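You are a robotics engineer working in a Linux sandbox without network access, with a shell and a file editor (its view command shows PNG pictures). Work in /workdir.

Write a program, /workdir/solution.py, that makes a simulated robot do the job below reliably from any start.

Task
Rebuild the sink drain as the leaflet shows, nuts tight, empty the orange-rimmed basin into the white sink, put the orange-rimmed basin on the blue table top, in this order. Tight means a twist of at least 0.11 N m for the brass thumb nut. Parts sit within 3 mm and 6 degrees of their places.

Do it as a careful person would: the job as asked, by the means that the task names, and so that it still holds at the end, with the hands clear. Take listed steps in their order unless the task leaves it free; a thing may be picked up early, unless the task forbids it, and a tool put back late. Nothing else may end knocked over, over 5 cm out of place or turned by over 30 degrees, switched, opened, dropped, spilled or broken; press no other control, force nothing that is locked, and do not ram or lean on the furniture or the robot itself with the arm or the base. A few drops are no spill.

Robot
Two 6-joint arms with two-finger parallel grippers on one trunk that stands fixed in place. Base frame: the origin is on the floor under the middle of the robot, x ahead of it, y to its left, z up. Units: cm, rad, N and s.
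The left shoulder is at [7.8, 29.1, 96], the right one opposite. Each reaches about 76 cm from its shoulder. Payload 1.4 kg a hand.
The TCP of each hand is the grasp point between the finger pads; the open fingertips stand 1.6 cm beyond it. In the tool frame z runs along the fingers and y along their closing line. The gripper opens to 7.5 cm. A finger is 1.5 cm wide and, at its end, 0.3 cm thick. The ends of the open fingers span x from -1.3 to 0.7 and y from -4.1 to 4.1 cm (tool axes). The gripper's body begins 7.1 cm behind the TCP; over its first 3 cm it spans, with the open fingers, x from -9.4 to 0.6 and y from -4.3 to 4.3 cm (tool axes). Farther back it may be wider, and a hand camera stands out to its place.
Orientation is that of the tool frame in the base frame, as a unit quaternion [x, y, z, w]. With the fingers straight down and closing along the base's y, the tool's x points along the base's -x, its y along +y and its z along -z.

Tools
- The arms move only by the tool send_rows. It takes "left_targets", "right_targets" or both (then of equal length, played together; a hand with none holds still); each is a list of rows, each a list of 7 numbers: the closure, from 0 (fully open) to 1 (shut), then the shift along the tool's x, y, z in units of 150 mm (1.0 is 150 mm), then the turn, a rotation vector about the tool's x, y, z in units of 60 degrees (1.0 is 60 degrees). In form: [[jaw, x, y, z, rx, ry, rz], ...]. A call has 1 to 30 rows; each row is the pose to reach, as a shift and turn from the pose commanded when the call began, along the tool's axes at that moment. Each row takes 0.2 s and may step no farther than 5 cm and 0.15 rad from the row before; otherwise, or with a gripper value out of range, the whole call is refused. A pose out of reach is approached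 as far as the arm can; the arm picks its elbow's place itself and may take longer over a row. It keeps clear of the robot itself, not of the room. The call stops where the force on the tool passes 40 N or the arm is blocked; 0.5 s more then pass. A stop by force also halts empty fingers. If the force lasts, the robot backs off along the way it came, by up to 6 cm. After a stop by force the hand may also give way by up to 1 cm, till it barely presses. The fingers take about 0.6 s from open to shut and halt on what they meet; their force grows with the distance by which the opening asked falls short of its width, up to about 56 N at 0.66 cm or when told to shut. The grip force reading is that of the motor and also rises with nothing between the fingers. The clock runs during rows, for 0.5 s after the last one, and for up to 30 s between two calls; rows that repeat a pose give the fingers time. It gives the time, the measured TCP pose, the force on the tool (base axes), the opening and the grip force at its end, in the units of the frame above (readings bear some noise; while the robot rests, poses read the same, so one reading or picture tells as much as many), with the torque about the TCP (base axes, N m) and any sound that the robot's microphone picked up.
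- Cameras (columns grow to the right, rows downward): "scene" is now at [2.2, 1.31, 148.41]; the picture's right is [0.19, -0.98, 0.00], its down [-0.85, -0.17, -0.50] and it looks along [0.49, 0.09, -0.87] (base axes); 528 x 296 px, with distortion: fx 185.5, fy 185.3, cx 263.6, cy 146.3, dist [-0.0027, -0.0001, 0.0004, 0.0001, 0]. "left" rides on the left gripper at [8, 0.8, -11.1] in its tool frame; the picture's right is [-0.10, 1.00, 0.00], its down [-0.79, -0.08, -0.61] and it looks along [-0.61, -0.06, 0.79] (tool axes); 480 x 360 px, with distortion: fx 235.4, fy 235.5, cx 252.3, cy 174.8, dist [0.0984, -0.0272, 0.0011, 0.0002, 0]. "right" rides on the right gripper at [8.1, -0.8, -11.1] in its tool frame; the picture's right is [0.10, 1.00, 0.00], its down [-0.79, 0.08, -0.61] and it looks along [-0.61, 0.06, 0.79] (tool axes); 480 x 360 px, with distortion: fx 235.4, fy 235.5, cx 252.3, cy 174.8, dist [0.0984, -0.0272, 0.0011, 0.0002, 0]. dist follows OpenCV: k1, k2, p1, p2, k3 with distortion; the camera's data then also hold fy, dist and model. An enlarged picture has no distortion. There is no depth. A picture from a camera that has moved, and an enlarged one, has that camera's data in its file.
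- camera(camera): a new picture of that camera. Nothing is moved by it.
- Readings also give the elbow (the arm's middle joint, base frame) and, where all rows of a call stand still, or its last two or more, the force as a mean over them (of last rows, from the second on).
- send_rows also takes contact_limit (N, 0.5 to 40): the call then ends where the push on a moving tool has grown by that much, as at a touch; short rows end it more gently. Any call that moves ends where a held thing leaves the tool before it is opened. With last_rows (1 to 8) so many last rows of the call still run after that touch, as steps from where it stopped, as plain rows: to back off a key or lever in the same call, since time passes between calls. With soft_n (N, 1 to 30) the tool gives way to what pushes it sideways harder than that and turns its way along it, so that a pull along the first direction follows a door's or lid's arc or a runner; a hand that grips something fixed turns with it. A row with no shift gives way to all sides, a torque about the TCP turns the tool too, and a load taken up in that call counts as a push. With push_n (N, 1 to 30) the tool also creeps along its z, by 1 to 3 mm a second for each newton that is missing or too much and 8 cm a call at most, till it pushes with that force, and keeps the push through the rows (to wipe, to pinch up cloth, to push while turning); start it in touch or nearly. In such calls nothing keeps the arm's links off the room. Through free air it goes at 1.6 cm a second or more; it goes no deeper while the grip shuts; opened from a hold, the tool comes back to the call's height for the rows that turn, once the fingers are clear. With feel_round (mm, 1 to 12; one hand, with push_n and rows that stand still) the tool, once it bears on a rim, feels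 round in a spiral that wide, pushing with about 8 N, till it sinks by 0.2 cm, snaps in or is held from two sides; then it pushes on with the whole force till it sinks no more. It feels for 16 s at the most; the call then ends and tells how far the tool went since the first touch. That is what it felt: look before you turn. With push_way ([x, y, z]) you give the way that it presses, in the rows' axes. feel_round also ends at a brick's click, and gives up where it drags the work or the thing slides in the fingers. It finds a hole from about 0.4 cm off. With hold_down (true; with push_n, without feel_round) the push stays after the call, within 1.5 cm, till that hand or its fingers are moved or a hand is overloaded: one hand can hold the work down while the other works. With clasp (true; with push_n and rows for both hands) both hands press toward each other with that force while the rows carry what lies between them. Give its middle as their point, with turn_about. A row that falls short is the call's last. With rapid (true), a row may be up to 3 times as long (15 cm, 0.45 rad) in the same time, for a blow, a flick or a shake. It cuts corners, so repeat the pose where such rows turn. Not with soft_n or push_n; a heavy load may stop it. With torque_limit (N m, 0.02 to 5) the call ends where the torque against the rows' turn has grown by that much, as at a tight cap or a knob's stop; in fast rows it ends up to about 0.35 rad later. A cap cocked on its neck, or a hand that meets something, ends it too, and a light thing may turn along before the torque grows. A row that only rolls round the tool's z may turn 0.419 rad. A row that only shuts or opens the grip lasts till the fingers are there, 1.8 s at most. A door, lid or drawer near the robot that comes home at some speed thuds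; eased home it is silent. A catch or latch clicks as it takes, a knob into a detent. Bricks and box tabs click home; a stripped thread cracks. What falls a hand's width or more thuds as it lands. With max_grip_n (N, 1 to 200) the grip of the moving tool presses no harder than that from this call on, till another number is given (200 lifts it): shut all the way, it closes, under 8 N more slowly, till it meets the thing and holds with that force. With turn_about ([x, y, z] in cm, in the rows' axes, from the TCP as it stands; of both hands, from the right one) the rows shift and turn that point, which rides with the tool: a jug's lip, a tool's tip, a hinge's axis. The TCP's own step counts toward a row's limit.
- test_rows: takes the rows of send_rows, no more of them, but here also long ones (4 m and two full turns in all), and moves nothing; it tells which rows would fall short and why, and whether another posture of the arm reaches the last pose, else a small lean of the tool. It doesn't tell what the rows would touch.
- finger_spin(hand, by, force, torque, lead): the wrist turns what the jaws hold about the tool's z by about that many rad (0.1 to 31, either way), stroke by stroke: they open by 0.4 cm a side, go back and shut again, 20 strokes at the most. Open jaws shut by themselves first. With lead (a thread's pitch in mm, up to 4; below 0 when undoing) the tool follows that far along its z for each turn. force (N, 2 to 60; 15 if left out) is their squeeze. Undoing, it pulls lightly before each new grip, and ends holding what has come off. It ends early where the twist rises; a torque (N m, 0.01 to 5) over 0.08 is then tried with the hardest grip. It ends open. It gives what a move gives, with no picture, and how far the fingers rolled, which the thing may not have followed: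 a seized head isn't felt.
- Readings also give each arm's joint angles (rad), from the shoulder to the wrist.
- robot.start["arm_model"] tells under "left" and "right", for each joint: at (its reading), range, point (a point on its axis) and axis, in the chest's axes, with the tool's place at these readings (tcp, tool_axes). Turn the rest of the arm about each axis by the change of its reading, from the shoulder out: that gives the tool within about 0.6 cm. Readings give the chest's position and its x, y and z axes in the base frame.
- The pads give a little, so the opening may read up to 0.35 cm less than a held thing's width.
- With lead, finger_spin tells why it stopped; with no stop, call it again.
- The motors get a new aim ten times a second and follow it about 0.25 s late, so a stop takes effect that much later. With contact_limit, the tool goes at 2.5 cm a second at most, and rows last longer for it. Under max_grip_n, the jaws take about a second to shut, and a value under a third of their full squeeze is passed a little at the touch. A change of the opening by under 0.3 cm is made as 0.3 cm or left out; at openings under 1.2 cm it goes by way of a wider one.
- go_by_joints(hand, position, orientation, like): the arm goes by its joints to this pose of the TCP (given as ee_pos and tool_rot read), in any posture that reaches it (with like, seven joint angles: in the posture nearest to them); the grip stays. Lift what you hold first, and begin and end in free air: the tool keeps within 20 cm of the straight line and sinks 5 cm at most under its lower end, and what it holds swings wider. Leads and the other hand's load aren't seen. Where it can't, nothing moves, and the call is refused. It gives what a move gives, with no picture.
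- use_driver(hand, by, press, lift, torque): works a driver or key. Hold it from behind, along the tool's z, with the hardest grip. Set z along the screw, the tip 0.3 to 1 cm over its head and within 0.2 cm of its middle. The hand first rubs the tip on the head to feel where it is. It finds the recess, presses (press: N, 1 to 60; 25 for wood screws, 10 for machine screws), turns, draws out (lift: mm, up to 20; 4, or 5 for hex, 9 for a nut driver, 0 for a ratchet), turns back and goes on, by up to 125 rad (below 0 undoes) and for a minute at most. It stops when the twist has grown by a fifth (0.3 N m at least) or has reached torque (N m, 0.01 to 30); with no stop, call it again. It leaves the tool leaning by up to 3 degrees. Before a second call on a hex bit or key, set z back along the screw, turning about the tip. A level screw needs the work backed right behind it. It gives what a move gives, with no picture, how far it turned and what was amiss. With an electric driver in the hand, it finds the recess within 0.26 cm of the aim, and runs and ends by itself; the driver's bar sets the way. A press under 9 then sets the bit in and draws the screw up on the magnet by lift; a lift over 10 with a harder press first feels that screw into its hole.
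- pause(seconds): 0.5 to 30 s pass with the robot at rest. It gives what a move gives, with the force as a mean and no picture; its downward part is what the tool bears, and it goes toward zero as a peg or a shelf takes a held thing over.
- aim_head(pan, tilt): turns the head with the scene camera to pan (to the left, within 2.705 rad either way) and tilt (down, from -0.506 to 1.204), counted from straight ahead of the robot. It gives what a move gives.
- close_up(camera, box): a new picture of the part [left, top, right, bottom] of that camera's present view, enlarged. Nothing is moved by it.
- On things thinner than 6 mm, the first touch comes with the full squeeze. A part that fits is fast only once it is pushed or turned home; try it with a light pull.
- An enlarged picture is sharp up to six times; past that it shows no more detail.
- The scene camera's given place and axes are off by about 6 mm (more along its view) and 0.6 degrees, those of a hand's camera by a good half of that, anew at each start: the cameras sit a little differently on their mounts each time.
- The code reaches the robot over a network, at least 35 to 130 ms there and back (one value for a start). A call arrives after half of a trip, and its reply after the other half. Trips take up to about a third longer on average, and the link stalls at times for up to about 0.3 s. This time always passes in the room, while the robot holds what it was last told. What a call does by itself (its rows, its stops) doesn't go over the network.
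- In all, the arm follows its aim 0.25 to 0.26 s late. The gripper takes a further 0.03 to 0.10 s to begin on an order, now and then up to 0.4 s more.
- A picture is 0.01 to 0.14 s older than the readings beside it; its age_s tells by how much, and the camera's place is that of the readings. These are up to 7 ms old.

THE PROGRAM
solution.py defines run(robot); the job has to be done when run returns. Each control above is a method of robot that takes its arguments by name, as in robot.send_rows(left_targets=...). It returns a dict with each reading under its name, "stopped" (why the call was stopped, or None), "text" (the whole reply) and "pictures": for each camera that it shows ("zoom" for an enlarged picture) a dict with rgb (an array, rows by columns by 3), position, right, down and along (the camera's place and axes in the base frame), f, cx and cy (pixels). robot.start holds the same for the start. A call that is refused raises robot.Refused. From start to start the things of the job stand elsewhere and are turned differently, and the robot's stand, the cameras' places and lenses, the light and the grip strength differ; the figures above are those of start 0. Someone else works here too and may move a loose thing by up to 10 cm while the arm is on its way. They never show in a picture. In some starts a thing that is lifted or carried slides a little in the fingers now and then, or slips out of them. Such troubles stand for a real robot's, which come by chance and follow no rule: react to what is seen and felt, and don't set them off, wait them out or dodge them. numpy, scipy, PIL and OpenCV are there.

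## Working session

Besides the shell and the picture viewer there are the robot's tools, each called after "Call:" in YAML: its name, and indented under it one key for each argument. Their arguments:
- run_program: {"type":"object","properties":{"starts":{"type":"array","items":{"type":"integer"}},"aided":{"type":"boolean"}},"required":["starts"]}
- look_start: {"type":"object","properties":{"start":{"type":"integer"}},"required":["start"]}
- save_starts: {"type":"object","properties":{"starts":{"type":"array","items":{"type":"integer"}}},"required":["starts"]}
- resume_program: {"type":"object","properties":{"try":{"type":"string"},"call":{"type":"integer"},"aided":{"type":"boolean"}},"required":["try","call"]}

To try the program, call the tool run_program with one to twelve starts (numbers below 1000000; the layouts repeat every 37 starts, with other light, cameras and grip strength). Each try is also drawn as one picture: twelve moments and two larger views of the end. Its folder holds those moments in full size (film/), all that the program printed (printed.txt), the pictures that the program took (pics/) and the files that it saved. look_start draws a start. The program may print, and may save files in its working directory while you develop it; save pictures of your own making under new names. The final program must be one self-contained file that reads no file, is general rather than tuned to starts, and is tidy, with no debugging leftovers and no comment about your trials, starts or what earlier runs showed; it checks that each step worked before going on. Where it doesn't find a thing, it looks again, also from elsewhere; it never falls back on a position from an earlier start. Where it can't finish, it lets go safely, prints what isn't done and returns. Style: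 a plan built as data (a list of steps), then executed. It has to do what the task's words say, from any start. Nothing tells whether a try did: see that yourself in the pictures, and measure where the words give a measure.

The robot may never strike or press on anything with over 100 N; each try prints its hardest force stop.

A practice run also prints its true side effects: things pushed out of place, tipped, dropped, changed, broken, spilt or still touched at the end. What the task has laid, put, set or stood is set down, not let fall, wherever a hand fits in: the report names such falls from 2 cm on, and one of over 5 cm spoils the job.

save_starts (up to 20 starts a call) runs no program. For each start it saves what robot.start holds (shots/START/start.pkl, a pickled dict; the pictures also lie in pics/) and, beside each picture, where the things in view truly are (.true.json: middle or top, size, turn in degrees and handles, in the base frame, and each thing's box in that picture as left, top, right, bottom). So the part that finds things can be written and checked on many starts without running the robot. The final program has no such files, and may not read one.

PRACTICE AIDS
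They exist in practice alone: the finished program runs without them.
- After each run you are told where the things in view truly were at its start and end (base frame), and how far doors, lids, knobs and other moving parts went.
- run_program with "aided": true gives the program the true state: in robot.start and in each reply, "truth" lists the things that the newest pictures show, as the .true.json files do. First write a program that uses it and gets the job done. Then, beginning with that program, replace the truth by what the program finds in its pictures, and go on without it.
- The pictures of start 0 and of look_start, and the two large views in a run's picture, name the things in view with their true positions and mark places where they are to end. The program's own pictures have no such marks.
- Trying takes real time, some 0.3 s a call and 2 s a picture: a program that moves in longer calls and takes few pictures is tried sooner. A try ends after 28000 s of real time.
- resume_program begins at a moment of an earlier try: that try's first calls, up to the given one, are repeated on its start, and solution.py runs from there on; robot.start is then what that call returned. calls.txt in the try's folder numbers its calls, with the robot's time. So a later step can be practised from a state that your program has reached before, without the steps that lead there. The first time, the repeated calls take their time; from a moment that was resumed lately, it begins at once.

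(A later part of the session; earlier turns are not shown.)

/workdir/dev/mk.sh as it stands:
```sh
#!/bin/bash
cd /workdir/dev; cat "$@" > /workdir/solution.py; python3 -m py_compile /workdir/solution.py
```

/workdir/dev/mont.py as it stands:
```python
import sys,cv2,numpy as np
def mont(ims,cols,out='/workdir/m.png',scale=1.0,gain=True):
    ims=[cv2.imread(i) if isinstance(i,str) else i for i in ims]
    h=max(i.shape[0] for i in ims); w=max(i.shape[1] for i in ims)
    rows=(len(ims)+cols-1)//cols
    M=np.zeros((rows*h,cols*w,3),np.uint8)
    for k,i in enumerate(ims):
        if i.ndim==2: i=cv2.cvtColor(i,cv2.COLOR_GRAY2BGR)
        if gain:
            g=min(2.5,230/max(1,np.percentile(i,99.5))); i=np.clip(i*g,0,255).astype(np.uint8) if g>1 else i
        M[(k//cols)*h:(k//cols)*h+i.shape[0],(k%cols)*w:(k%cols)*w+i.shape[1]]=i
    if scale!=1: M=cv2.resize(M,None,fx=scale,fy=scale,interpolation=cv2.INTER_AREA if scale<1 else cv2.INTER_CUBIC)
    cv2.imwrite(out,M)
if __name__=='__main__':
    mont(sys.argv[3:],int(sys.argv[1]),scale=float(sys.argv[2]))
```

```bash
cd /workdir/dev
cat > kin.py <<'E'
import numpy as np
from scipy.spatial.transform import Rotation as Rot
def rx(a): c,s=np.cos(a),np.sin(a); return np.array([[1,0,0],[0,c,-s],[0,s,c]])
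def ry(a): c,s=np.cos(a),np.sin(a); return np.array([[c,0,s],[0,1,0],[-s,0,c]])
def rz(a): c,s=np.cos(a),np.sin(a); return np.array([[c,-s,0],[s,c,0],[0,0,1]])
FLIP=np.diag([-1.,1.,-1.])
SIDE={'left':1,'right':-1}
LO=np.array([-2.583,-1.536,0.035,-1.536,0.035,-2.059]); HI=np.array([3.019,2.059,3.054,1.536,3.107,2.059])
UP=26.4; FORE=np.hypot(24.5,6.0); BEND=np.arctan2(6.0,24.5); W1=7.4; TCP=np.array([-4.4,0,-16.63])
def frames(h,q):
    s=SIDE[h]; o=np.array([6.,30.*s,96.]); R=rz(-s*q[0]); P=[o];A=[np.array([0,0,-s*1.])]
    p=o+R@[2.,0,0]; P.append(p); A.append(R[:,1])
    p=p+R@ry(q[1])@[0,0,UP]; P.append(p); A.append(R[:,1])
    p=p+R@ry(q[1]+q[2]-np.pi/2)@[24.5,0,6.0]; P.append(p); A.append(R[:,1])
    R=R@ry(q[1]+q[2]+q[3]-np.pi); p=p+R@[0,0,-W1]; P.append(p); A.append(s*R[:,0])
    R=R@rx(s*(q[4]-np.pi/2)); P.append(p); A.append(s*R[:,2])
    R=R@rz(s*q[5])
    return np.array(P),np.array(A),p+R@TCP,R@FLIP
def fk(h,q): return frames(h,q)[2:]
def jac(h,q):
    P,A,t,R=frames(h,q)
    return np.vstack([np.cross(A,t-P).T,A.T])
def ik(h,p,R):
    s=SIDE[h]; M=R@FLIP; w=p-M@TCP-[6.,30.*s,96.]
    a1=np.arctan2(w[1],w[0]); N=rz(-a1)@M
    a6=np.arcsin(np.clip(-N[1,2],-1,1)); phi=np.arctan2(N[0,2],N[2,2]); a7=np.arctan2(N[1,0],N[1,1])
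    r=np.hypot(w[0],w[1])-2+W1*np.sin(phi); z=w[2]+W1*np.cos(phi); d=np.hypot(r,z)
    c=(d*d-UP*UP-FORE*FORE)/(2*UP*FORE)
    if abs(c)>1: return None
    e=np.arccos(c); q2=np.arctan2(r,z)-np.arctan2(FORE*np.sin(e),UP+FORE*c); q3=e+BEND
    return np.array([-s*a1,q2,q3,phi+np.pi-q2-q3,s*a6+np.pi/2,s*a7])
def margin(q):
    return -9 if q is None else min((q-LO).min(),(HI-q).min())
def tool(h,p,tilt=0.,spin=0.):
    """tool leaning outward by tilt in the arm's plane, turned by spin from the arm's heading"""
    a=np.arctan2(p[1]-30*SIDE[h],p[0]-6)
    return rz(a)@ry(-tilt)@rz(spin)@FLIP
E
cat > lib1.py <<'E'
import pickle, cv2
np.set_printoptions(precision=2, suppress=True, linewidth=200)
LOG=[]
class Bot:
    def __init__(s,robot):
        s.r=robot; s.last=robot.start; s.cmd={}; s.jaw={}
        for h in ('left','right'):
            s.cmd[h]=s.pose(h); s.jaw[h]=min(1,max(0,1-s.last[h+'_finger_gap']/7.5))
        LOG.append(('start',{},robot.start,None))
    def call(s,name,tag=None,**k):
        r=getattr(s.r,name)(**k)
        if 'left_ee_pos' in r: s.last=r
        LOG.append((name,k,r,dict(tag=tag,cmd=dict(s.cmd),last={a:b for a,b in s.last.items() if a not in('pictures','text','truth')})))
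        return r
    def pose(s,h):
        return np.array(s.last[h+'_ee_pos'],float),Rot.from_quat(s.last[h+'_tool_rot']).as_matrix()
    def q(s,h): return np.delete(np.array(s.last[h+'_joint angles']),2)
    def rows(s,h,poses,tag=None,**k):
        for i in range(0,len(poses),30):
            p0,R0=s.cmd[h]; part=poses[i:i+30]
            rows=[[float(s.jaw[h])]+list(map(float,R0.T@(p-p0)/15))+list(map(float,Rot.from_matrix(R0.T@R).as_rotvec()/(np.pi/3))) for p,R in part]
            s.cmd[h]=part[-1]
            r=s.call('send_rows',tag=tag,**{h+'_targets':rows},**k)
            ex=[l for l in r['text'].split('\n') if not any(l.startswith(p) for p in('left_','right_','chest','head','clock')) and 'joints allow' not in l]
            if ex: print('   >>',ex)
            if r['stopped'] or 'out of reach' in r['text']:
                s.cmd[h]=s.pose(h); break
        return r
    def show(s,h):
        r=s.last;p,R=s.cmd[h];pm,Rm=s.pose(h)
        print(f"{r['clock']:.1f} {h} at",pm,'err',pm-p,'rot',np.degrees(Rot.from_matrix(Rm@R.T).as_rotvec()),'F',r[h+'_force'],'gap',r[h+'_finger_gap'],r[h+'_grasp_force'],r['stopped'] or '')
    def move(s,h,p=None,R=None,jaw=None,step=3.0,rstep=0.12,hold=0,quiet=True,joint=False,**k):
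        p0,R0=s.cmd[h]
        p=p0 if p is None else np.array(p,float); R=R0 if R is None else R
        if jaw is not None: s.jaw[h]=jaw
        w=Rot.from_matrix(R0.T@R).as_rotvec()
        n=max(1,int(np.ceil(max(np.linalg.norm(p-p0)/step,np.linalg.norm(w)/rstep))))
        if joint:
            q0,q1=ik(h,p0,R0),ik(h,p,R); n=int(max(n*1.3,np.abs(q1-q0).max()/rstep))+1
            poses=[fk(h,q0+(q1-q0)*(i+1)/n) for i in range(n)]
        else: poses=[(p0+(p-p0)*(i+1)/n,R0@Rot.from_rotvec(w*(i+1)/n).as_matrix()) for i in range(n)]
        r=s.rows(h,poses+[poses[-1]]*hold,**k)
        if not quiet: s.show(h)
        return r
    def zoom(s,cam,P,half,pic=None,tag=None):
        pic=pic or s.call('camera',tag=tag,camera=cam)['pictures'][cam]
        u,v=project(pic,P); H,W=pic['rgb'].shape[:2]
        return s.call('close_up',tag=tag,camera=cam,box=[max(0,u-half),max(0,v-half*H/W),min(W,u+half),min(H,v+half*H/W)])['pictures']['zoom']
    def save(s):
        pickle.dump(LOG,open('log.pkl','wb'))
def truth(r):
    T={}
    for t in r['truth']:
        n=t['name'].split()[-1]
        if n=='nut' and n in T: n='nut2'
        T[n]=t
    return T
def project(pic,P):
    d=np.array(P,float)-pic['position']
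    x,y,z=d@pic['right'],d@pic['down'],d@pic['along']
    return pic['cx']+pic['f']*x/z, pic['cy']+pic['f']*y/z
E
cat > t2.py <<'E'
def run(robot):
    b=Bot(robot); h='left'
    rng=np.random.default_rng(0)
    try:
        T=truth(robot.start)
        b.move('right',[25,-35,96],joint=True)
        n=0
        while n<40:
            p=np.array([rng.uniform(28,56),rng.uniform(5,45),rng.uniform(84,92)])
            R=tool(h,p,rng.uniform(0,0.6),rng.uniform(-1.2,1.2)*(n%2))@ry(rng.uniform(-.1,.1))
            if margin(ik(h,p,R))<0.1 or ik(h,p,R)[2]<0.6: continue
            n+=1
            b.move(h,p,R,joint=True)
            b.call('pause',seconds=1.0)
            b.call('camera',camera=h,tag='cal')
            if n%4==0:
                for k in range(8):
                    b.move(h,b.cmd[h][0]+rng.normal(size=3)*0.3,hold=2*(k%2))
        p=np.array([40,25,88.]);R=tool(h,p)
        r=b.call('go_by_joints',hand=h,position=list(p),orientation=list(Rot.from_matrix(R).as_quat())); b.cmd[h]=(p,R); b.show(h)
        print([l for l in r['text'].split('\n') if not any(l.startswith(p) for p in('left_','right_','chest','head','clock'))])
        p=p+[0.3,0,0]
        r=b.call('go_by_joints',hand=h,position=list(p),orientation=list(Rot.from_matrix(R).as_quat())); b.cmd[h]=(p,R); b.show(h)
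        for j in (0,0.5,0.8,1):
            b.move(h,jaw=j,hold=3,quiet=False)
            b.call('close_up',camera=h,box=[160,90,340,225],tag='fingers')
            b.call('camera',camera=h,tag='fingers')
    finally:
        b.save()
E
./mk.sh kin.py lib1.py t2.py; python3 - <<'E'
from kin import *
import pickle
L=pickle.load(open('/workdir/runs/005_start1/log.pkl','rb'))
for h in SIDE:
  r=L[5][2];q=np.delete(np.array(r[h+'_joint angles']),2);p,R=fk(h,q);print(p,r[h+'_ee_pos'],ik(h,p,R)-q,Rot.from_matrix(R).as_quat(),r[h+'_tool_rot'])
  q=np.array([.3,.5,1.2,.4,1.,.7]);print(abs(ik(h,*fk(h,q))-q).max())
E
```

```text
[34.75277736 34.87736233 95.00984362] [34.76, 34.89, 94.98] [ 2.77555756e-17 -2.22044605e-16  2.22044605e-16  4.44089210e-16
  0.00000000e+00  5.55111512e-17] [-1.99966981e-03  9.99996697e-01  1.55645974e-03 -4.29876681e-04] [-0.002, 1.0, 0.002, -0.001]
2.220446049250313e-16
[ 24.66340959 -35.21010991  96.30069734] [24.69, -35.22, 96.32] [ 5.55111512e-17 -1.11022302e-16  0.00000000e+00  6.66133815e-16
  0.00000000e+00  5.55111512e-17] [ 1.51180431e-06  9.99986942e-01 -5.04757182e-03 -7.98958437e-04] [-0.001, 1.0, -0.005, 0.0]
2.220446049250313e-16
```

Call:
run_program:
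  starts: [1]
  aided: true

```text
start 1: the program ran to its end; ended at 266 s after 215 calls; force stops 0; side effects: none; picture: runs/006_start1/film.png
truly, at the start (base frame, cm): teal trap cup middle [49.6, 16.8, 76.0], turned -38.0 degrees; orange float ball middle [44.6, 33.5, 75.1], turned -16.0 degrees; black seal ring middle [40.5, 25.5, 74.4], turned 169.0 degrees; blue dip funnel middle [58.5, 22.4, 75.7], turned -53.0 degrees; yellow hair sieve middle [39.5, 48.7, 74.7], turned 149.0 degrees; cream drain grate middle [55.4, 37.0, 75.1], turned -18.0 degrees; brass thumb nut middle [36.7, 35.5, 74.7], turned -50.0 degrees; brass thumb nut middle [31.3, 21.0, 74.7], turned -17.0 degrees; orange-rimmed basin middle [52.6, -47.5, 79.8], turned -40.0 degrees; blue table top top [57.9, -5.0, 74.0], turned -90.0 degrees; grey ball rest middle [30.9, 28.0, 74.2], turned -90.0 degrees
truly, at the end (base frame, cm): teal trap cup middle [49.6, 16.8, 76.0], turned -38.0 degrees; orange float ball middle [44.6, 33.5, 75.1], turned -16.0 degrees; black seal ring middle [40.5, 25.5, 74.4], turned 169.0 degrees; blue dip funnel middle [58.5, 22.4, 75.7], turned -53.0 degrees; yellow hair sieve middle [39.5, 48.7, 74.7], turned 149.0 degrees; cream drain grate middle [55.4, 37.0, 75.1], turned -18.0 degrees; brass thumb nut middle [36.7, 35.5, 74.7], turned -50.0 degrees; brass thumb nut middle [31.3, 21.0, 74.7], turned -17.0 degrees; orange-rimmed basin middle [52.6, -47.5, 79.8], turned -40.0 degrees; blue table top top [57.9, -5.0, 74.0], turned -90.0 degrees; grey ball rest middle [30.9, 28.0, 74.2], turned -90.0 degrees; drain leaflet middle [79.3, 25.0, 87.3], turned -91.0 degrees
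258.3 left at [39.98 25.15 87.87] err [-0.02  0.15 -0.13] rot [ 0.23 -0.02  0.1 ] F [3.6, -1.3, 0.6] gap 7.49 0.0 
[]
259.1 left at [40.25 25.08 88.02] err [-0.05  0.08  0.02] rot [ 0.2  -0.36  0.1 ] F [-2.7, -0.2, 0.5] gap 7.49 0.0 
260.5 left at [40.27 25.12 88.03] err [-0.03  0.12  0.03] rot [ 0.2  -0.47  0.22] F [-0.3, 0.0, 0.1] gap 7.49 0.1 
262.3 left at [40.31 25.09 88.08] err [0.01 0.09 0.08] rot [ 0.33 -0.14  0.22] F [-1.3, 0.1, -0.4] gap 3.8 0.0 
264.0 left at [40.38 25.07 88.04] err [0.08 0.07 0.04] rot [ 0.09 -0.35  0.22] F [0.3, 0.1, 0.1] gap 1.49 0.0 
265.7 left at [40.25 25.07 88.07] err [-0.05  0.07  0.07] rot [0.12 0.11 0.23] F [-0.4, -0.3, 0.0] gap 0.0 39.6
```

```bash
cd /workdir/dev; cat > a1.py <<'E'
from kin import *
import pickle
np.set_printoptions(precision=1,suppress=True,linewidth=200)
L=pickle.load(open('/workdir/runs/006_start1/log.pkl','rb'))
h='left';prev=None;pc=None;c=0
for n,k,r,x in L[2:]:
    if n in('send_rows','pause'):
        q=ik(h,np.array(r[h+'_ee_pos']),Rot.from_quat(r[h+'_tool_rot']).as_matrix())
        qr=np.delete(r[h+'_joint angles'],2)
        qc=ik(h,*x['cmd'][h])
        if prev is not None and c<36: print(n[:4],len(k.get('left_targets',[])),'dcmd',np.clip((qc-pc)*1e3,-99,99),'dq',np.clip((qr-prev)*1e3,-99,99),'err',(qr-qc)*1e3); c+=1
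        prev=qr;pc=qc
E
python3 a1.py; cd ..; python3 dev/mont.py 4 0.8 $(ls runs/006_start1/pics/*.png | tail -8)
```

```text
paus 0 dcmd [0. 0. 0. 0. 0. 0.] dq [ 0.  0.  0. -2.  2.  0.] err [ -0.6   7.5 -21.   12.3   0.2  -3. ]
send 16 dcmd [-99.  -99.   99.  -99.   33.4  99. ] dq [-99. -99.  99. -99.  33.  99.] err [  1.6  11.9 -12.7   5.1  -0.2  -5.2]
paus 0 dcmd [0. 0. 0. 0. 0. 0.] dq [0. 0. 0. 0. 0. 0.] err [  1.6  11.9 -12.7   5.1  -0.2  -5.2]
send 15 dcmd [ 99.   99.  -99.   99.  -33.4 -99. ] dq [ 99.  99. -99.  99. -33. -99.] err [ -2.2  -0.8  13.9 -14.5   0.2   5. ]
paus 0 dcmd [0. 0. 0. 0. 0. 0.] dq [ 0.  0.  0. -2. -2.  0.] err [ -2.2  -0.8  13.9 -16.5  -1.8   5. ]
send 8 dcmd [-79.3 -99.   33.4 -99.  -45.   99. ] dq [-78. -99.  30. -99. -45.  99.] err [ -0.9  -1.7  10.4  -2.5  -1.7 -10. ]
paus 0 dcmd [0. 0. 0. 0. 0. 0.] dq [0. 0. 0. 0. 0. 0.] err [ -0.9  -1.7  10.4  -2.5  -1.7 -10. ]
send 1 dcmd [ 3.3 -9.9 13.9 -4.1  1.8  2.8] dq [ 3. -8.  7. -2.  0.  2.] err [ -1.3   0.2   3.5  -0.4  -3.5 -10.8]
send 3 dcmd [-2.7  4.2 -9.5  5.4 -1.4 -2.3] dq [-1.  2. -2.  4.  0.  0.] err [ 0.4 -2.  11.  -1.8 -2.1 -8.6]
send 1 dcmd [ 2.1 -9.4  1.5  7.8  1.1  1.8] dq [ 0. -2. -5.  7.  0.  1.] err [-1.7  5.5  4.5 -2.6 -3.2 -9.4]
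send 3 dcmd [  8.2  13.8 -35.2  21.1   4.4   7. ] dq [  8.   5. -37.  19.   7.  16.] err [-2.  -3.3  2.7 -4.7 -0.6 -0.4]
send 1 dcmd [ -8.6  12.2 -18.    6.2  -4.6  -7.3] dq [ -5.  10. -10.   5.  -2.  -3.] err [ 1.7 -5.5 10.7 -5.9  2.   4. ]
send 3 dcmd [-11.7 -11.8  -9.9  22.2  -6.2  -9.9] dq [-10.  -1. -13.  21.  -2.  -9.] err [ 3.4  5.3  7.7 -7.   6.2  4.9]
send 1 dcmd [-13.4  16.4 -24.3   8.5  -7.1 -11.4] dq [-16.   3. -26.  12.  -9. -12.] err [ 0.8 -8.1  6.  -3.6  4.3  4.3]
send 3 dcmd [  1.6 -14.9  10.1   4.8   0.9   1.4] dq [ 2. -5.  4.  6.  0.  0.] err [ 1.1  1.8 -0.1 -2.4  3.4  2.9]
send 8 dcmd [ 99.  -65.1  99.  -99.   56.2 -99. ] dq [ 99. -72.  99. -99.  48. -99.] err [-0.7 -5.1  2.   4.8 -4.8  5. ]
paus 0 dcmd [0. 0. 0. 0. 0. 0.] dq [0. 2. 0. 0. 0. 0.] err [-0.7 -3.1  2.   4.8 -4.8  5. ]
send 7 dcmd [ -6.5  99.  -99.   99.   36.  -99. ] dq [ -4.  99. -99.  99.  40. -99.] err [ 1.8 -4.6  9.5 -8.4 -0.8  2.9]
paus 0 dcmd [0. 0. 0. 0. 0. 0.] dq [ 0.  0.  0.  0. -2.  0.] err [ 1.8 -4.6  9.5 -8.4 -2.8  2.9]
send 16 dcmd [-99.   19.6 -99.   99.  -36.   99. ] dq [-99.  28. -99.  99. -30.  99.] err [ 3.   3.9 -2.2 -2.4  3.2 -0. ]
paus 0 dcmd [0. 0. 0. 0. 0. 0.] dq [ 0.  0. -2.  0.  0.  0.] err [ 3.   3.9 -4.2 -2.4  3.2 -0. ]
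send 4 dcmd [ 19.6  47.2 -99.  -96.3 -35.2  99. ] dq [ 13.  45. -99. -89. -38.  99.] err [-3.6  1.7 -6.4  5.   0.4 -9. ]
paus 0 dcmd [0. 0. 0. 0. 0. 0.] dq [ 0.  0.  0. -2.  0.  2.] err [-3.6  1.7 -6.4  3.   0.4 -7. ]
send 1 dcmd [-8.8 -2.6  3.1 -0.2 -1.4 -8.7] dq [-6.  0.  1.  0.  0. -6.] err [-0.8  4.2 -8.6  3.2  1.8 -4.3]
send 3 dcmd [  5.   23.  -25.9   2.7   0.8   4.9] dq [  4.  16. -15.   2.   0.   2.] err [-1.8 -2.8  2.4  2.5  1.  -7.2]
send 1 dcmd [  6.6  -4.1  22.1 -18.2   1.    6.5] dq [  5.   0.  17. -18.   0.   7.] err [-3.4  1.3 -2.7  2.6  0.  -6.7]
send 3 dcmd [ -2.2   4.3 -22.5  18.3  -0.3  -2.2] dq [  0.   0. -14.  13.   0.   0.] err [-1.2 -3.   5.9 -2.7  0.3 -4.6]
send 1 dcmd [-14.3   1.1   2.   -2.5  -2.3 -14.1] dq [-10.   0.  -5.   1.   0.  -9.] err [ 3.1 -4.  -1.1  0.8  2.6  0.5]
send 3 dcmd [  8.   16.3 -15.1  -1.5   1.3   7.9] dq [  5.  19. -11.  -1.   0.   7.] err [ 0.1 -1.3  3.   1.3  1.3 -0.3]
send 1 dcmd [ -6.4   6.6 -12.    5.6  -1.   -6.3] dq [ -4.   7. -15.   3.   0.  -1.] err [ 2.5 -1.   0.  -1.3  2.4  5. ]
send 3 dcmd [  7.5  -7.   28.  -21.3   1.2   7.4] dq [  4.  -2.  17. -14.   0.   1.] err [ -1.    4.  -11.    6.    1.2  -1.5]
send 6 dcmd [ 99.  99. -99.  50.  36. -99.] dq [ 99.  99. -99.  40.  30. -99.] err [ 2.4 -7.7  5.2 -4.  -4.8  3. ]
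paus 0 dcmd [0. 0. 0. 0. 0. 0.] dq [-2. -1.  0.  0.  0.  0.] err [ 0.4 -8.7  5.2 -4.  -4.8  3. ]
send 11 dcmd [ 25.2 -99.   99.  -40.8  43.   99. ] dq [ 23. -99.  99. -43.  48.  99.] err [-1.8  9.3 -7.4 -6.2  0.2  0.9]
paus 0 dcmd [0. 0. 0. 0. 0. 0.] dq [2. 0. 1. 0. 0. 2.] err [ 0.2  9.3 -6.4 -6.2  0.2  2.9]
send 11 dcmd [ 99.  99. -99.  99. -43. -99.] dq [ 99.  99. -99.  99. -41. -99.] err [  2.5   4.8 -13.    6.9   2.2   7. ]
```

View /workdir/m.png

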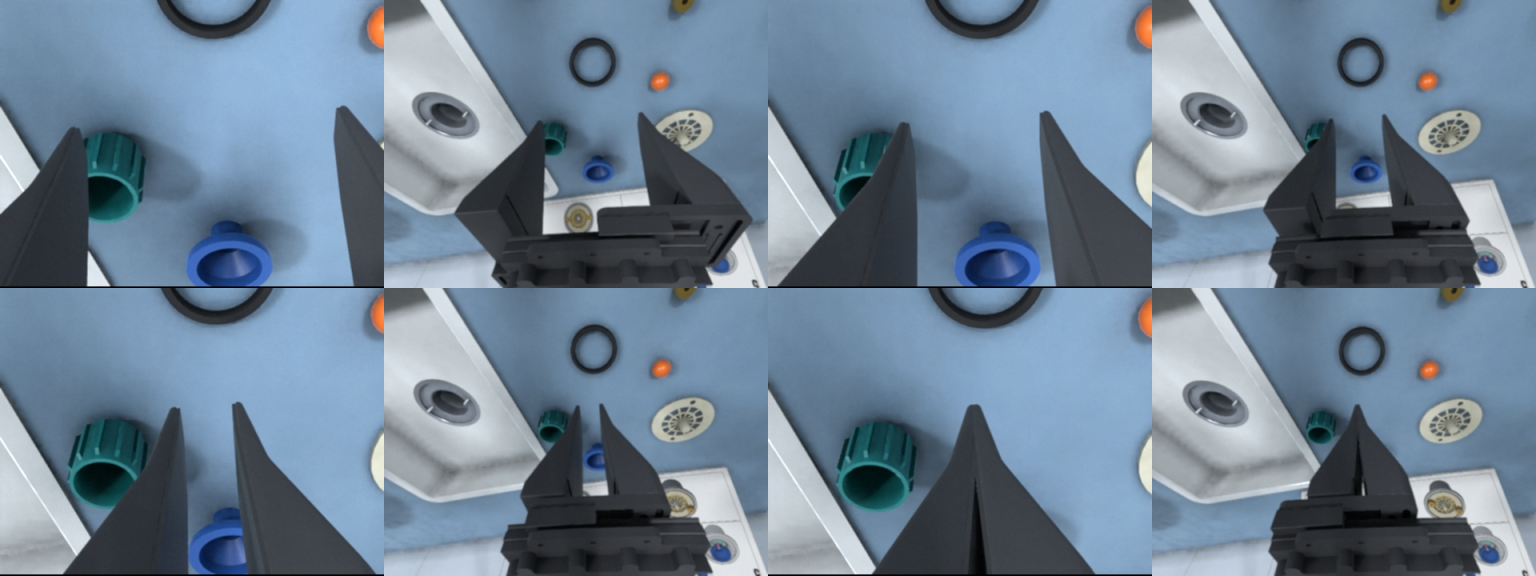

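```bash
cd /workdir/dev; cat >> lib1.py <<'E'
CAM={'left':np.array([8,0.8,-11.1]),'right':np.array([8.1,-0.8,-11.1])}
def view_pose(h,P,elev,dist,up=0.35,spin=0.0):
    """tool pose whose camera sees P from elevation elev, 'up' rad above the picture's middle"""
    a=np.arctan2(P[1]-30*SIDE[h],P[0]-6)+spin
    look=rz(a)@np.array([np.cos(elev),0,-np.sin(elev)])
    tilt=(np.pi/2-elev)+up-np.radians(37.7)
    R=rz(a)@ry(-tilt)@FLIP
    return np.array(P)-dist*look-R@CAM[h],R
E
cat > t3.py <<'E'
def run(robot):
    b=Bot(robot); h='left'
    try:
        T=truth(robot.start)
        top=np.array(T['top']['top'])
        b.move('right',[25,-35,96],joint=True)
        for n in ('cup','funnel','grate','sieve','ring','nut','ball','rest','drain'):
            c=np.array(T[n]['centre']) if n in T else np.array([top[0]-15,top[1],65])
            if n=='drain':
                b.move('left',[30,35,95],tool('left',[30,35,95]),joint=True); h='right'
            for el,d,up in ((25,24,0.1),(50,20,0.25),(82,20,0.3)):
                if n=='drain': d+=4; el={25:50,50:65,82:85}[el]
                for sp in (0,.4,-.4,.8,-.8,1.2,-1.2):
                  for dd in (0,3,6,9,12):
                    p,R=view_pose(h,c,np.radians(el),d+dd,up,sp)
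                    if margin(ik(h,p,R))>0.05 and p[2]>80 and p[0]>20: break
                  else: continue
                  break
                else: print('no view',n,el); continue
                b.move(h,b.cmd[h][0]+[0,0,max(0,86-b.cmd[h][0][2])])
                b.move(h,p,R,joint=True,hold=2)
                pic=b.call('camera',tag=n,camera=h)['pictures'][h]
                size=T[n]['size'][0] if n in T else 13
                b.zoom(h,c,max(40,235*(size*0.7+1.5)/(d+dd)),pic=pic,tag=f'{n}{el}')
    finally:
        b.save()
E
./mk.sh kin.py lib1.py t3.py
```

```text
(no output)
```

Call:
run_program:
  starts: [1]
  aided: true

```text
start 1: the program ran to its end; ended at 107 s after 102 calls; force stops 0; side effects: none; picture: runs/007_start1/film.png
truly, at the start (base frame, cm): teal trap cup middle [49.6, 16.8, 76.0], turned -38.0 degrees; orange float ball middle [44.6, 33.5, 75.1], turned -16.0 degrees; black seal ring middle [40.5, 25.5, 74.4], turned 169.0 degrees; blue dip funnel middle [58.5, 22.4, 75.7], turned -53.0 degrees; yellow hair sieve middle [39.5, 48.7, 74.7], turned 149.0 degrees; cream drain grate middle [55.4, 37.0, 75.1], turned -18.0 degrees; brass thumb nut middle [36.7, 35.5, 74.7], turned -50.0 degrees; brass thumb nut middle [31.3, 21.0, 74.7], turned -17.0 degrees; orange-rimmed basin middle [52.6, -47.5, 79.8], turned -40.0 degrees; blue table top top [57.9, -5.0, 74.0], turned -90.0 degrees; grey ball rest middle [30.9, 28.0, 74.2], turned -90.0 degrees
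truly, at the end (base frame, cm): teal trap cup middle [49.6, 16.8, 76.0], turned -38.0 degrees; orange float ball middle [44.6, 33.5, 75.1], turned -16.0 degrees; black seal ring middle [40.5, 25.5, 74.4], turned 169.0 degrees; blue dip funnel middle [58.5, 22.4, 75.7], turned -53.0 degrees; yellow hair sieve middle [39.5, 48.7, 74.7], turned 149.0 degrees; cream drain grate middle [55.4, 37.0, 75.1], turned -18.0 degrees; brass thumb nut middle [36.7, 35.5, 74.7], turned -50.0 degrees; brass thumb nut middle [31.3, 21.0, 74.7], turned -17.0 degrees; orange-rimmed basin middle [52.6, -47.5, 79.8], turned -40.0 degrees; blue table top top [57.9, -5.0, 74.0], turned -90.0 degrees; grey ball rest middle [30.9, 28.0, 74.2], turned -90.0 degrees
no view funnel 82
no view grate 82
   >> ["left hand out of reach, approached as far as the arm can: row 18 (row 18: the arm would meet the robot's body; short by 1.2 cm and 0.035 rad)"]
   >> ["left hand out of reach, approached as far as the arm can: row 16 (row 16: the arm would meet the robot's body; short by 1.1 cm and 0.035 rad)"]
   >> ["left hand out of reach, approached as far as the arm can: row 2 (row 2: the arm would meet the robot's body; short by 0.7 cm and 0.0 rad)"]
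   >> ['left hand out of reach, approached as far as the arm can: row 2 (row 2: joint 4 at its end (1 is at the shoulder); short by 0.8 cm and 0.0 rad)']
   >> ["left hand out of reach, approached as far as the arm can: row 18 (row 18: the arm would meet the robot's body; short by 0.8 cm and 0.017 rad)"]
```

```bash
cd /workdir/dev; python3 - <<'E'
import pickle,cv2
from mont import mont
L=pickle.load(open('/workdir/runs/007_start1/log.pkl','rb'))
ims=[]
for n,k,r,x in L:
    if n=='close_up' and not x['tag'].startswith(('ball','rest','ring8','ring5','nut8')):
        im=r['pictures']['zoom']['rgb'][:,:,::-1].copy(); cv2.putText(im,x['tag'],(5,20),0,0.7,(0,0,255),2); ims.append(im)
print(len(ims))
mont(ims[:16],4,scale=0.9)
E
```

```text
16
```

View /workdir/m.png

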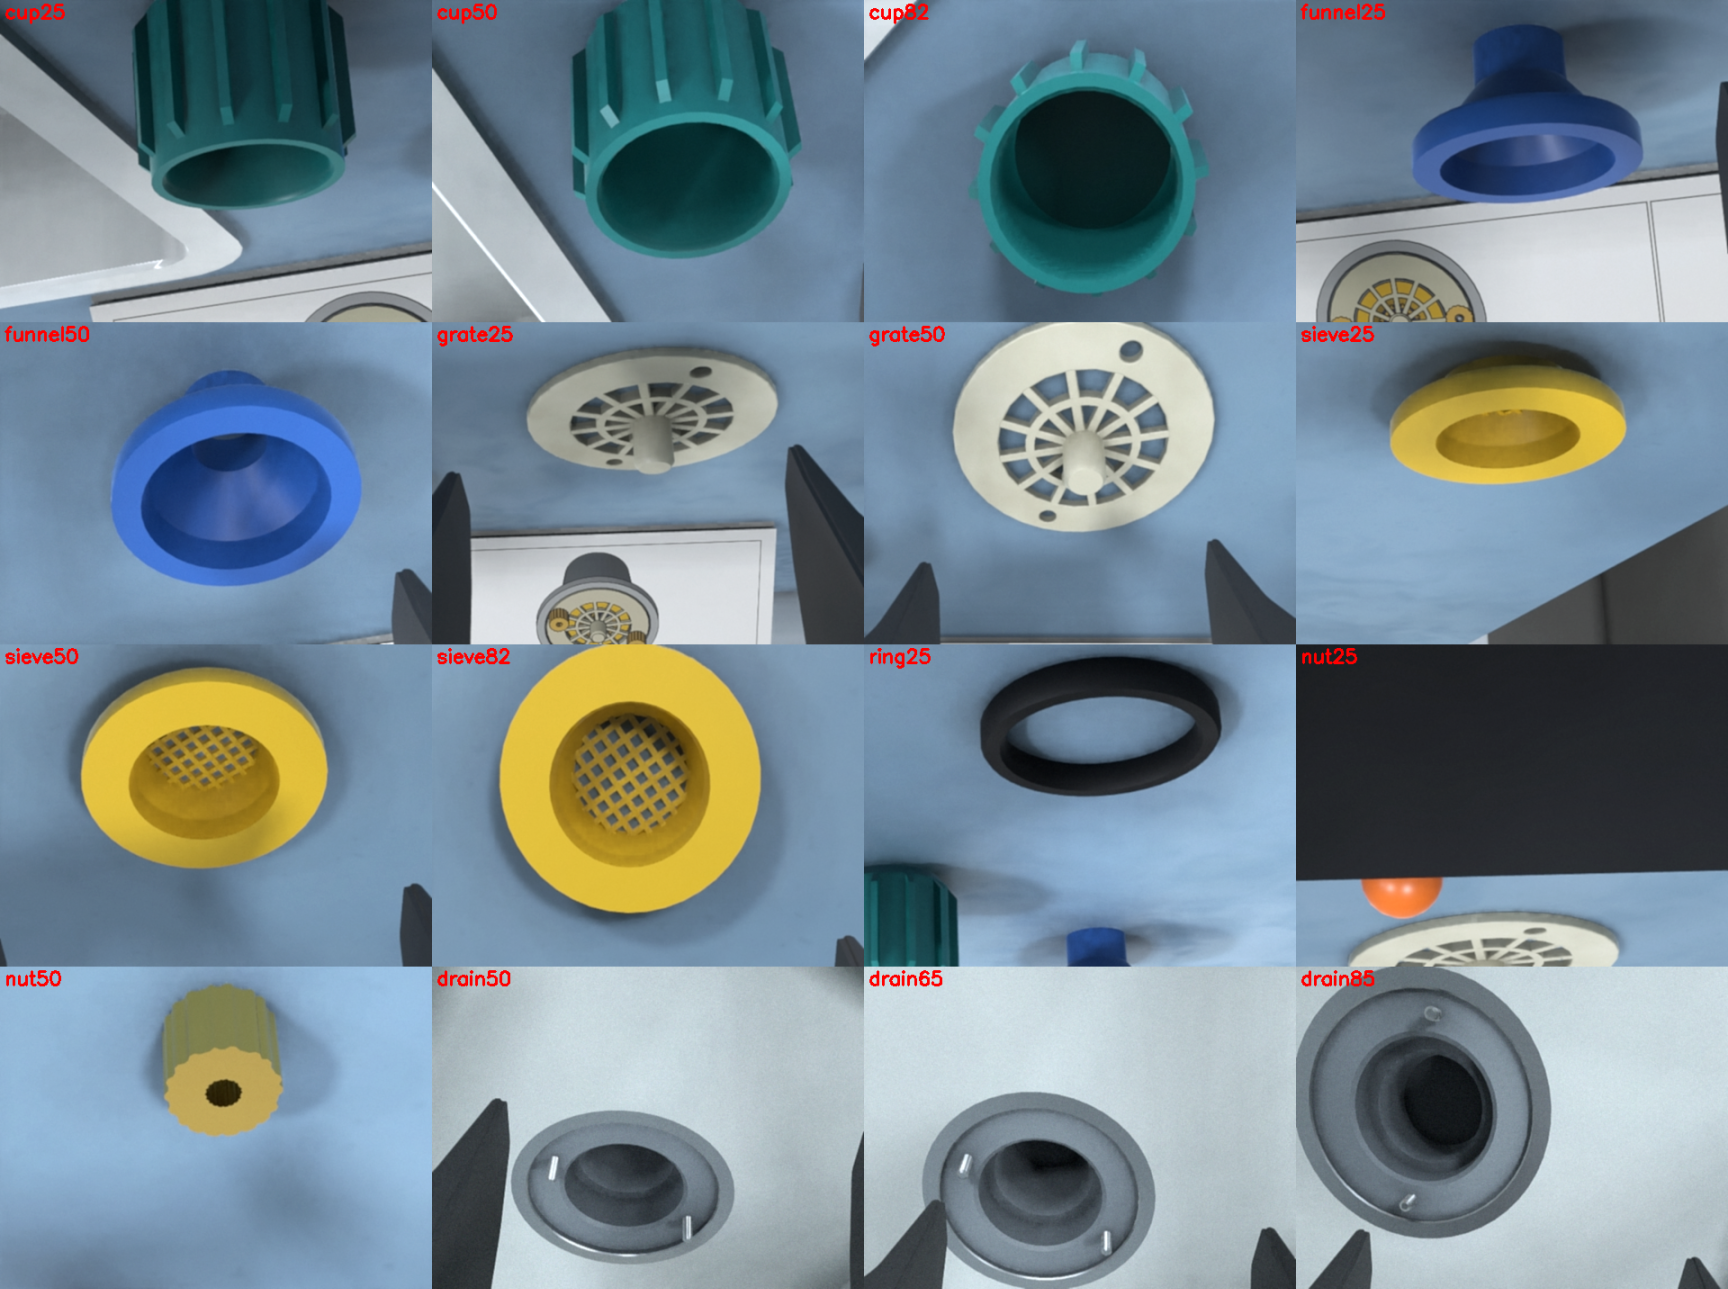

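```bash
cd /workdir/dev
cat > vis0.py <<'E'
import cv2, numpy as np
from scipy.spatial.transform import Rotation as Rot
from scipy.optimize import least_squares
from scipy.ndimage import map_coordinates
class View:
    def __init__(s,pic):
        s.rgb=pic['rgb']; s.im=cv2.GaussianBlur(pic['rgb'].astype(np.float32),(0,0),0.8)
        s.t=np.array(pic['position'],float); s.R=Rot.from_matrix(np.array([pic['right'],pic['down'],pic['along']]).T).as_matrix()
        s.f=np.array([pic['f'],pic.get('fy',pic['f'])]); s.c=np.array([pic['cx'],pic['cy']]); s.d=np.array(pic.get('dist',np.zeros(5)),float)
        s.H,s.W=s.rgb.shape[:2]
    def pxc(s,X):
        x,y=(X[...,0]/X[...,2]),(X[...,1]/X[...,2]); r=np.minimum(x*x+y*y,2.5); k1,k2,p1,p2,k3=s.d
        g=1+r*(k1+r*(k2+r*k3))
        return np.stack([x*g+2*p1*x*y+p2*(r+2*x*x),y*g+p1*(r+2*y*y)+2*p2*x*y],-1)*s.f+s.c
    def px(s,P): return s.pxc((np.asarray(P,float)-s.t)@s.R)
    def ray(s,uv):
        K=np.array([[s.f[0],0,s.c[0]],[0,s.f[1],s.c[1]],[0,0,1]])
        n=cv2.undistortPoints(np.asarray(uv,float).reshape(-1,1,2),K,s.d).reshape(-1,2)
        return (np.c_[n,np.ones(len(n))]@s.R.T).reshape(np.shape(uv)[:-1]+(3,))
    def onz(s,uv,z):
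        d=s.ray(uv); return s.t+d*((z-s.t[2])/d[...,2])[...,None]
def circ(c,r,z=0,n=72,R=np.eye(3)):
    a=np.arange(n)*2*np.pi/n
    return np.array(c)+np.c_[r*np.cos(a),r*np.sin(a),np.full(n,z)]@R.T
def edges(v,uv,nrm,w):
    k=np.arange(-w,w+.01,0.5); g=uv[:,None]+nrm[:,None]*k[None,:,None]
    prof=np.stack([map_coordinates(v.im[...,c],[g[...,1],g[...,0]],order=1,mode='nearest') for c in range(3)],-1)
    d=np.linalg.norm(prof[:,2:]-prof[:,:-2],axis=-1); i=np.clip(d.argmax(1),1,d.shape[1]-2); j=np.arange(len(uv))
    a,b,c=d[j,i-1],d[j,i],d[j,i+1]; off=k[i+1]+0.25*np.clip((a-c)/(a-2*b+c-1e-6),-2,2)
    ok=(b>6)&(g[...,0].min(1)>1)&(g[...,1].min(1)>1)&(g[...,0].max(1)<v.W-2)&(g[...,1].max(1)<v.H-2)&(b>=a)&(b>=c)
    return uv+nrm*off[:,None],ok
def normals(uv):
    t=np.roll(uv,-1,0)-np.roll(uv,1,0); n=np.c_[t[:,1],-t[:,0]]; return n/np.linalg.norm(n,axis=1)[:,None]
E
python3 - <<'E'
import pickle,cv2
from vis0 import *
from mont import mont
L=pickle.load(open('/workdir/runs/006_start1/log.pkl','rb'))
T=L[0][2]['truth']
ims=[]
for n,k,r,x in L:
    if n=='camera' and x['tag']=='cal':
        v=View(r['pictures']['left']); im=v.rgb[:,:,::-1].copy()
        for t in T:
            if 'centre' in t and t['size'][0]<10:
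                cv2.polylines(im,[np.int32(v.px(circ(t['centre'],t['size'][0]/2,t['size'][2]/2)).clip(-999,999))],True,(0,0,255),1)
        ims.append(im)
mont(ims[:8],4,scale=0.8)
E
```

```text
(no output)
```

View /workdir/m.png

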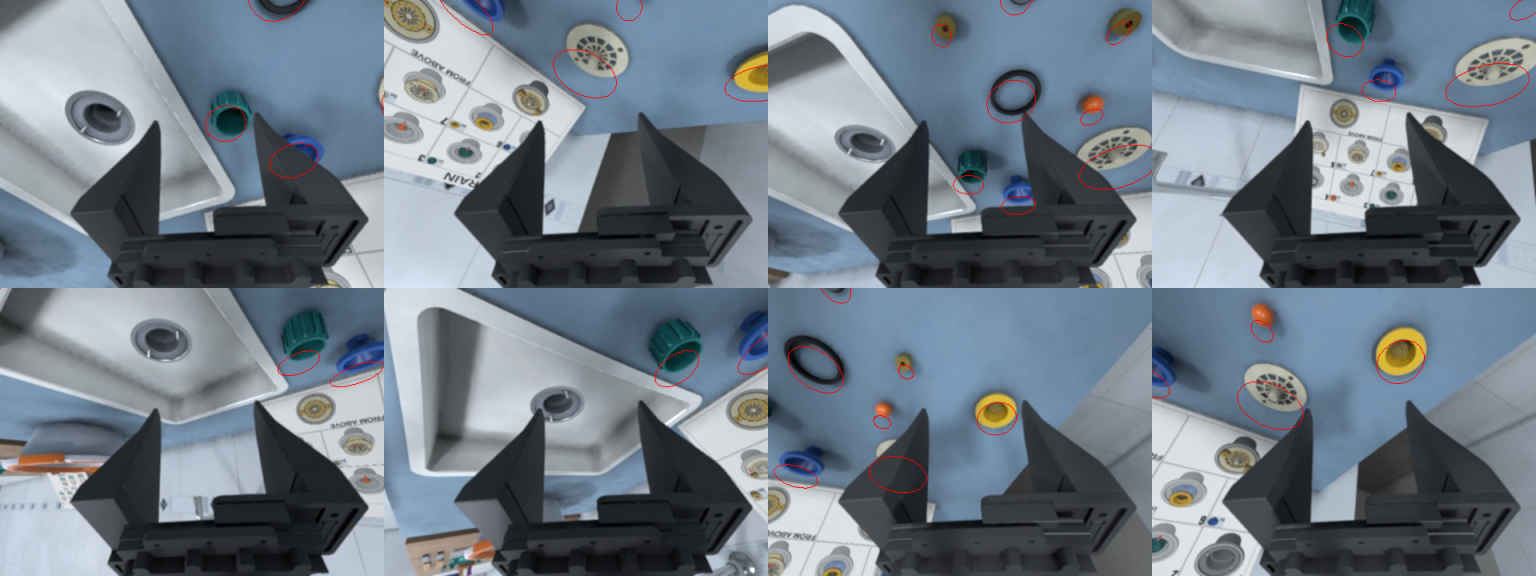

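```bash
cd /workdir/dev; python3 - <<'E'
import pickle,cv2,json
from vis0 import *
from mont import mont
rows=[]
for s in range(20):
    st=pickle.load(open(f'../shots/{s}/start.pkl','rb'))
    T=json.load(open(f'../shots/{s}/pics/000_scene.true.json'))['things']
    top=[t for t in T if 'top' in t][0]['top']
    o=[]
    for c in('scene','left','right'):
        v=View(st['pictures'][c]); im=v.im
        gx,gy=np.meshgrid(np.arange(-32,10,1.),np.arange(-60,60,1.))
        P=np.c_[gx.ravel()+top[0],gy.ravel()+top[1],np.full(gx.size,74)]
        X=(P-v.t)@v.R; uv=v.px(P).round().astype(int)
        ok=(X[:,2]>1)&(np.abs(X[:,:2]).max(1)<1.6*X[:,2])&(uv[:,0]>=0)&(uv[:,0]<v.W)&(uv[:,1]>=0)&(uv[:,1]<v.H)
        col=im[uv[ok,1],uv[ok,0]]; b=col[:,2]/(col[:,0]+1); sk=np.abs(gy.ravel()[ok])<12
        tb=np.median(col[~sk&(b>1.3)&(col[:,2]>35)],0)
        w=col[sk&(gx.ravel()[ok]>-26)&(gx.ravel()[ok]<0)]; w=np.percentile(w,85,axis=0) if len(w)>50 else np.zeros(3)
        noise=np.median(np.abs(v.rgb[...,1]-cv2.medianBlur(v.rgb,3)[...,1].astype(float)))
        o.append(f"{tb.round().astype(int)} {w.round().astype(int)} f{v.f[0]:.0f} n{np.mean(np.abs(v.rgb[...,1]-cv2.medianBlur(v.rgb,3)[...,1].astype(float))):.1f}")
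    print(s,' | '.join(o))
print(st['pictures']['scene']['dist'],st['pictures']['left']['dist'],st['pictures']['scene']['rgb'].shape)
mont([pickle.load(open(f'../shots/{s}/start.pkl','rb'))['pictures']['left']['rgb'][:240,:,::-1].copy() for s in (0,6,7,8,9,13,14,15,16,17,18,19)],4,scale=0.8,gain=False)
E
```

```text
0 [49 59 67] [93 91 88] f186 n1.1 | [ 95 112 128] [182 179 178] f235 n0.9 | [ 76  97 109] [146 154 152] f235 n1.0
1 [ 82 101 118] [167 172 175] f251 n1.9 | [ 80 100 119] [170 177 182] f235 n0.4 | [ 74  95 112] [160 173 178] f235 n1.2
2 [48 67 91] [207 201 185] f243 n1.0 | [25 62 57] [173 172 160] f235 n1.2 | [40 73 73] [182 179 165] f235 n1.1
3 [ 79  95 107] [146 144 139] f186 n1.5 | [30 59 65] [180 176 168] f235 n1.4 | [34 60 60] [169 164 156] f235 n0.7
4 [66 82 93] [154 158 156] f197 n1.1 | [73 90 99] [172 178 172] f235 n1.4 | [57 70 80] [154 156 152] f235 n0.7
5 [ 88 106 117] [180 180 172] f224 n1.8 | [32 58 74] [197 194 183] f235 n1.1 | [43 76 79] [202 202 192] f235 n0.8
6 [ 67  87 107] [140 148 156] f246 n0.6 | [59 76 93] [125 133 138] f235 n1.0 | [ 90 103 123] [177 168 167] f235 n1.0
7 [ 97 117 134] [185 187 187] f188 n1.2 | [ 73  89 103] [141 143 145] f235 n1.0 | [ 90 108 124] [173 174 173] f235 n0.6
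8 [ 75  90 100] [136 137 133] f232 n0.7 | [ 72  88 101] [141 144 143] f235 n1.2 | [ 91 107 121] [165 163 159] f235 n0.5
9 [ 90 119 148] [185 207 224] f242 n1.9 | [ 98 125 149] [196 209 214] f235 n1.2 | [ 83 111 137] [172 192 206] f235 n0.5
10 [ 81 102 118] [157 164 165] f210 n1.6 | [ 84 104 119] [158 163 163] f235 n0.8 | [ 79 101 116] [161 169 169] f235 n0.4
11 [ 99 124 136] [200 209 199] f242 n1.5 | [ 86 109 126] [188 197 196] f235 n0.6 | [104 124 141] [220 221 216] f235 n1.4
12 [ 82 102 115] [141 147 144] f219 n1.2 | [ 67  89 104] [128 140 144] f235 n1.4 | [69 84 93] [138 139 135] f235 n0.8
13 [35 56 75] [127 124 116] f205 n1.7 | [30 58 74] [132 132 123] f235 n0.7 | [33 51 80] [141 133 125] f235 n1.6
14 [69 87 96] [124 130 124] f217 n1.4 | [52 74 88] [166 166 156] f235 n0.6 | [70 86 95] [137 140 132] f235 n1.0
15 [ 71  88 107] [151 157 167] f192 n1.3 | [ 75  95 109] [151 160 162] f235 n1.3 | [59 75 87] [140 149 149] f235 n0.9
16 [42 67 77] [182 181 165] f204 n1.9 | [31 51 69] [159 159 147] f235 n1.4 | [25 51 60] [179 174 158] f235 n0.5
17 [ 71  90 109] [134 142 148] f208 n0.7 | [ 90 111 130] [180 185 188] f235 n1.1 | [ 69  87 106] [133 140 147] f235 n0.7
18 [ 86 105 119] [161 164 160] f219 n1.5 | [30 60 76] [144 137 132] f235 n0.6 | [101 121 134] [175 175 167] f235 n1.0
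19 [ 74  93 105] [147 155 152] f222 n0.6 | [ 70  89 100] [157 166 163] f235 n0.4 | [34 53 75] [155 151 141] f235 n0.5
[-0.0027 -0.0001  0.0004  0.0001  0.    ] [ 0.0984 -0.0272  0.0011  0.0002  0.    ] (296, 528, 3)
```

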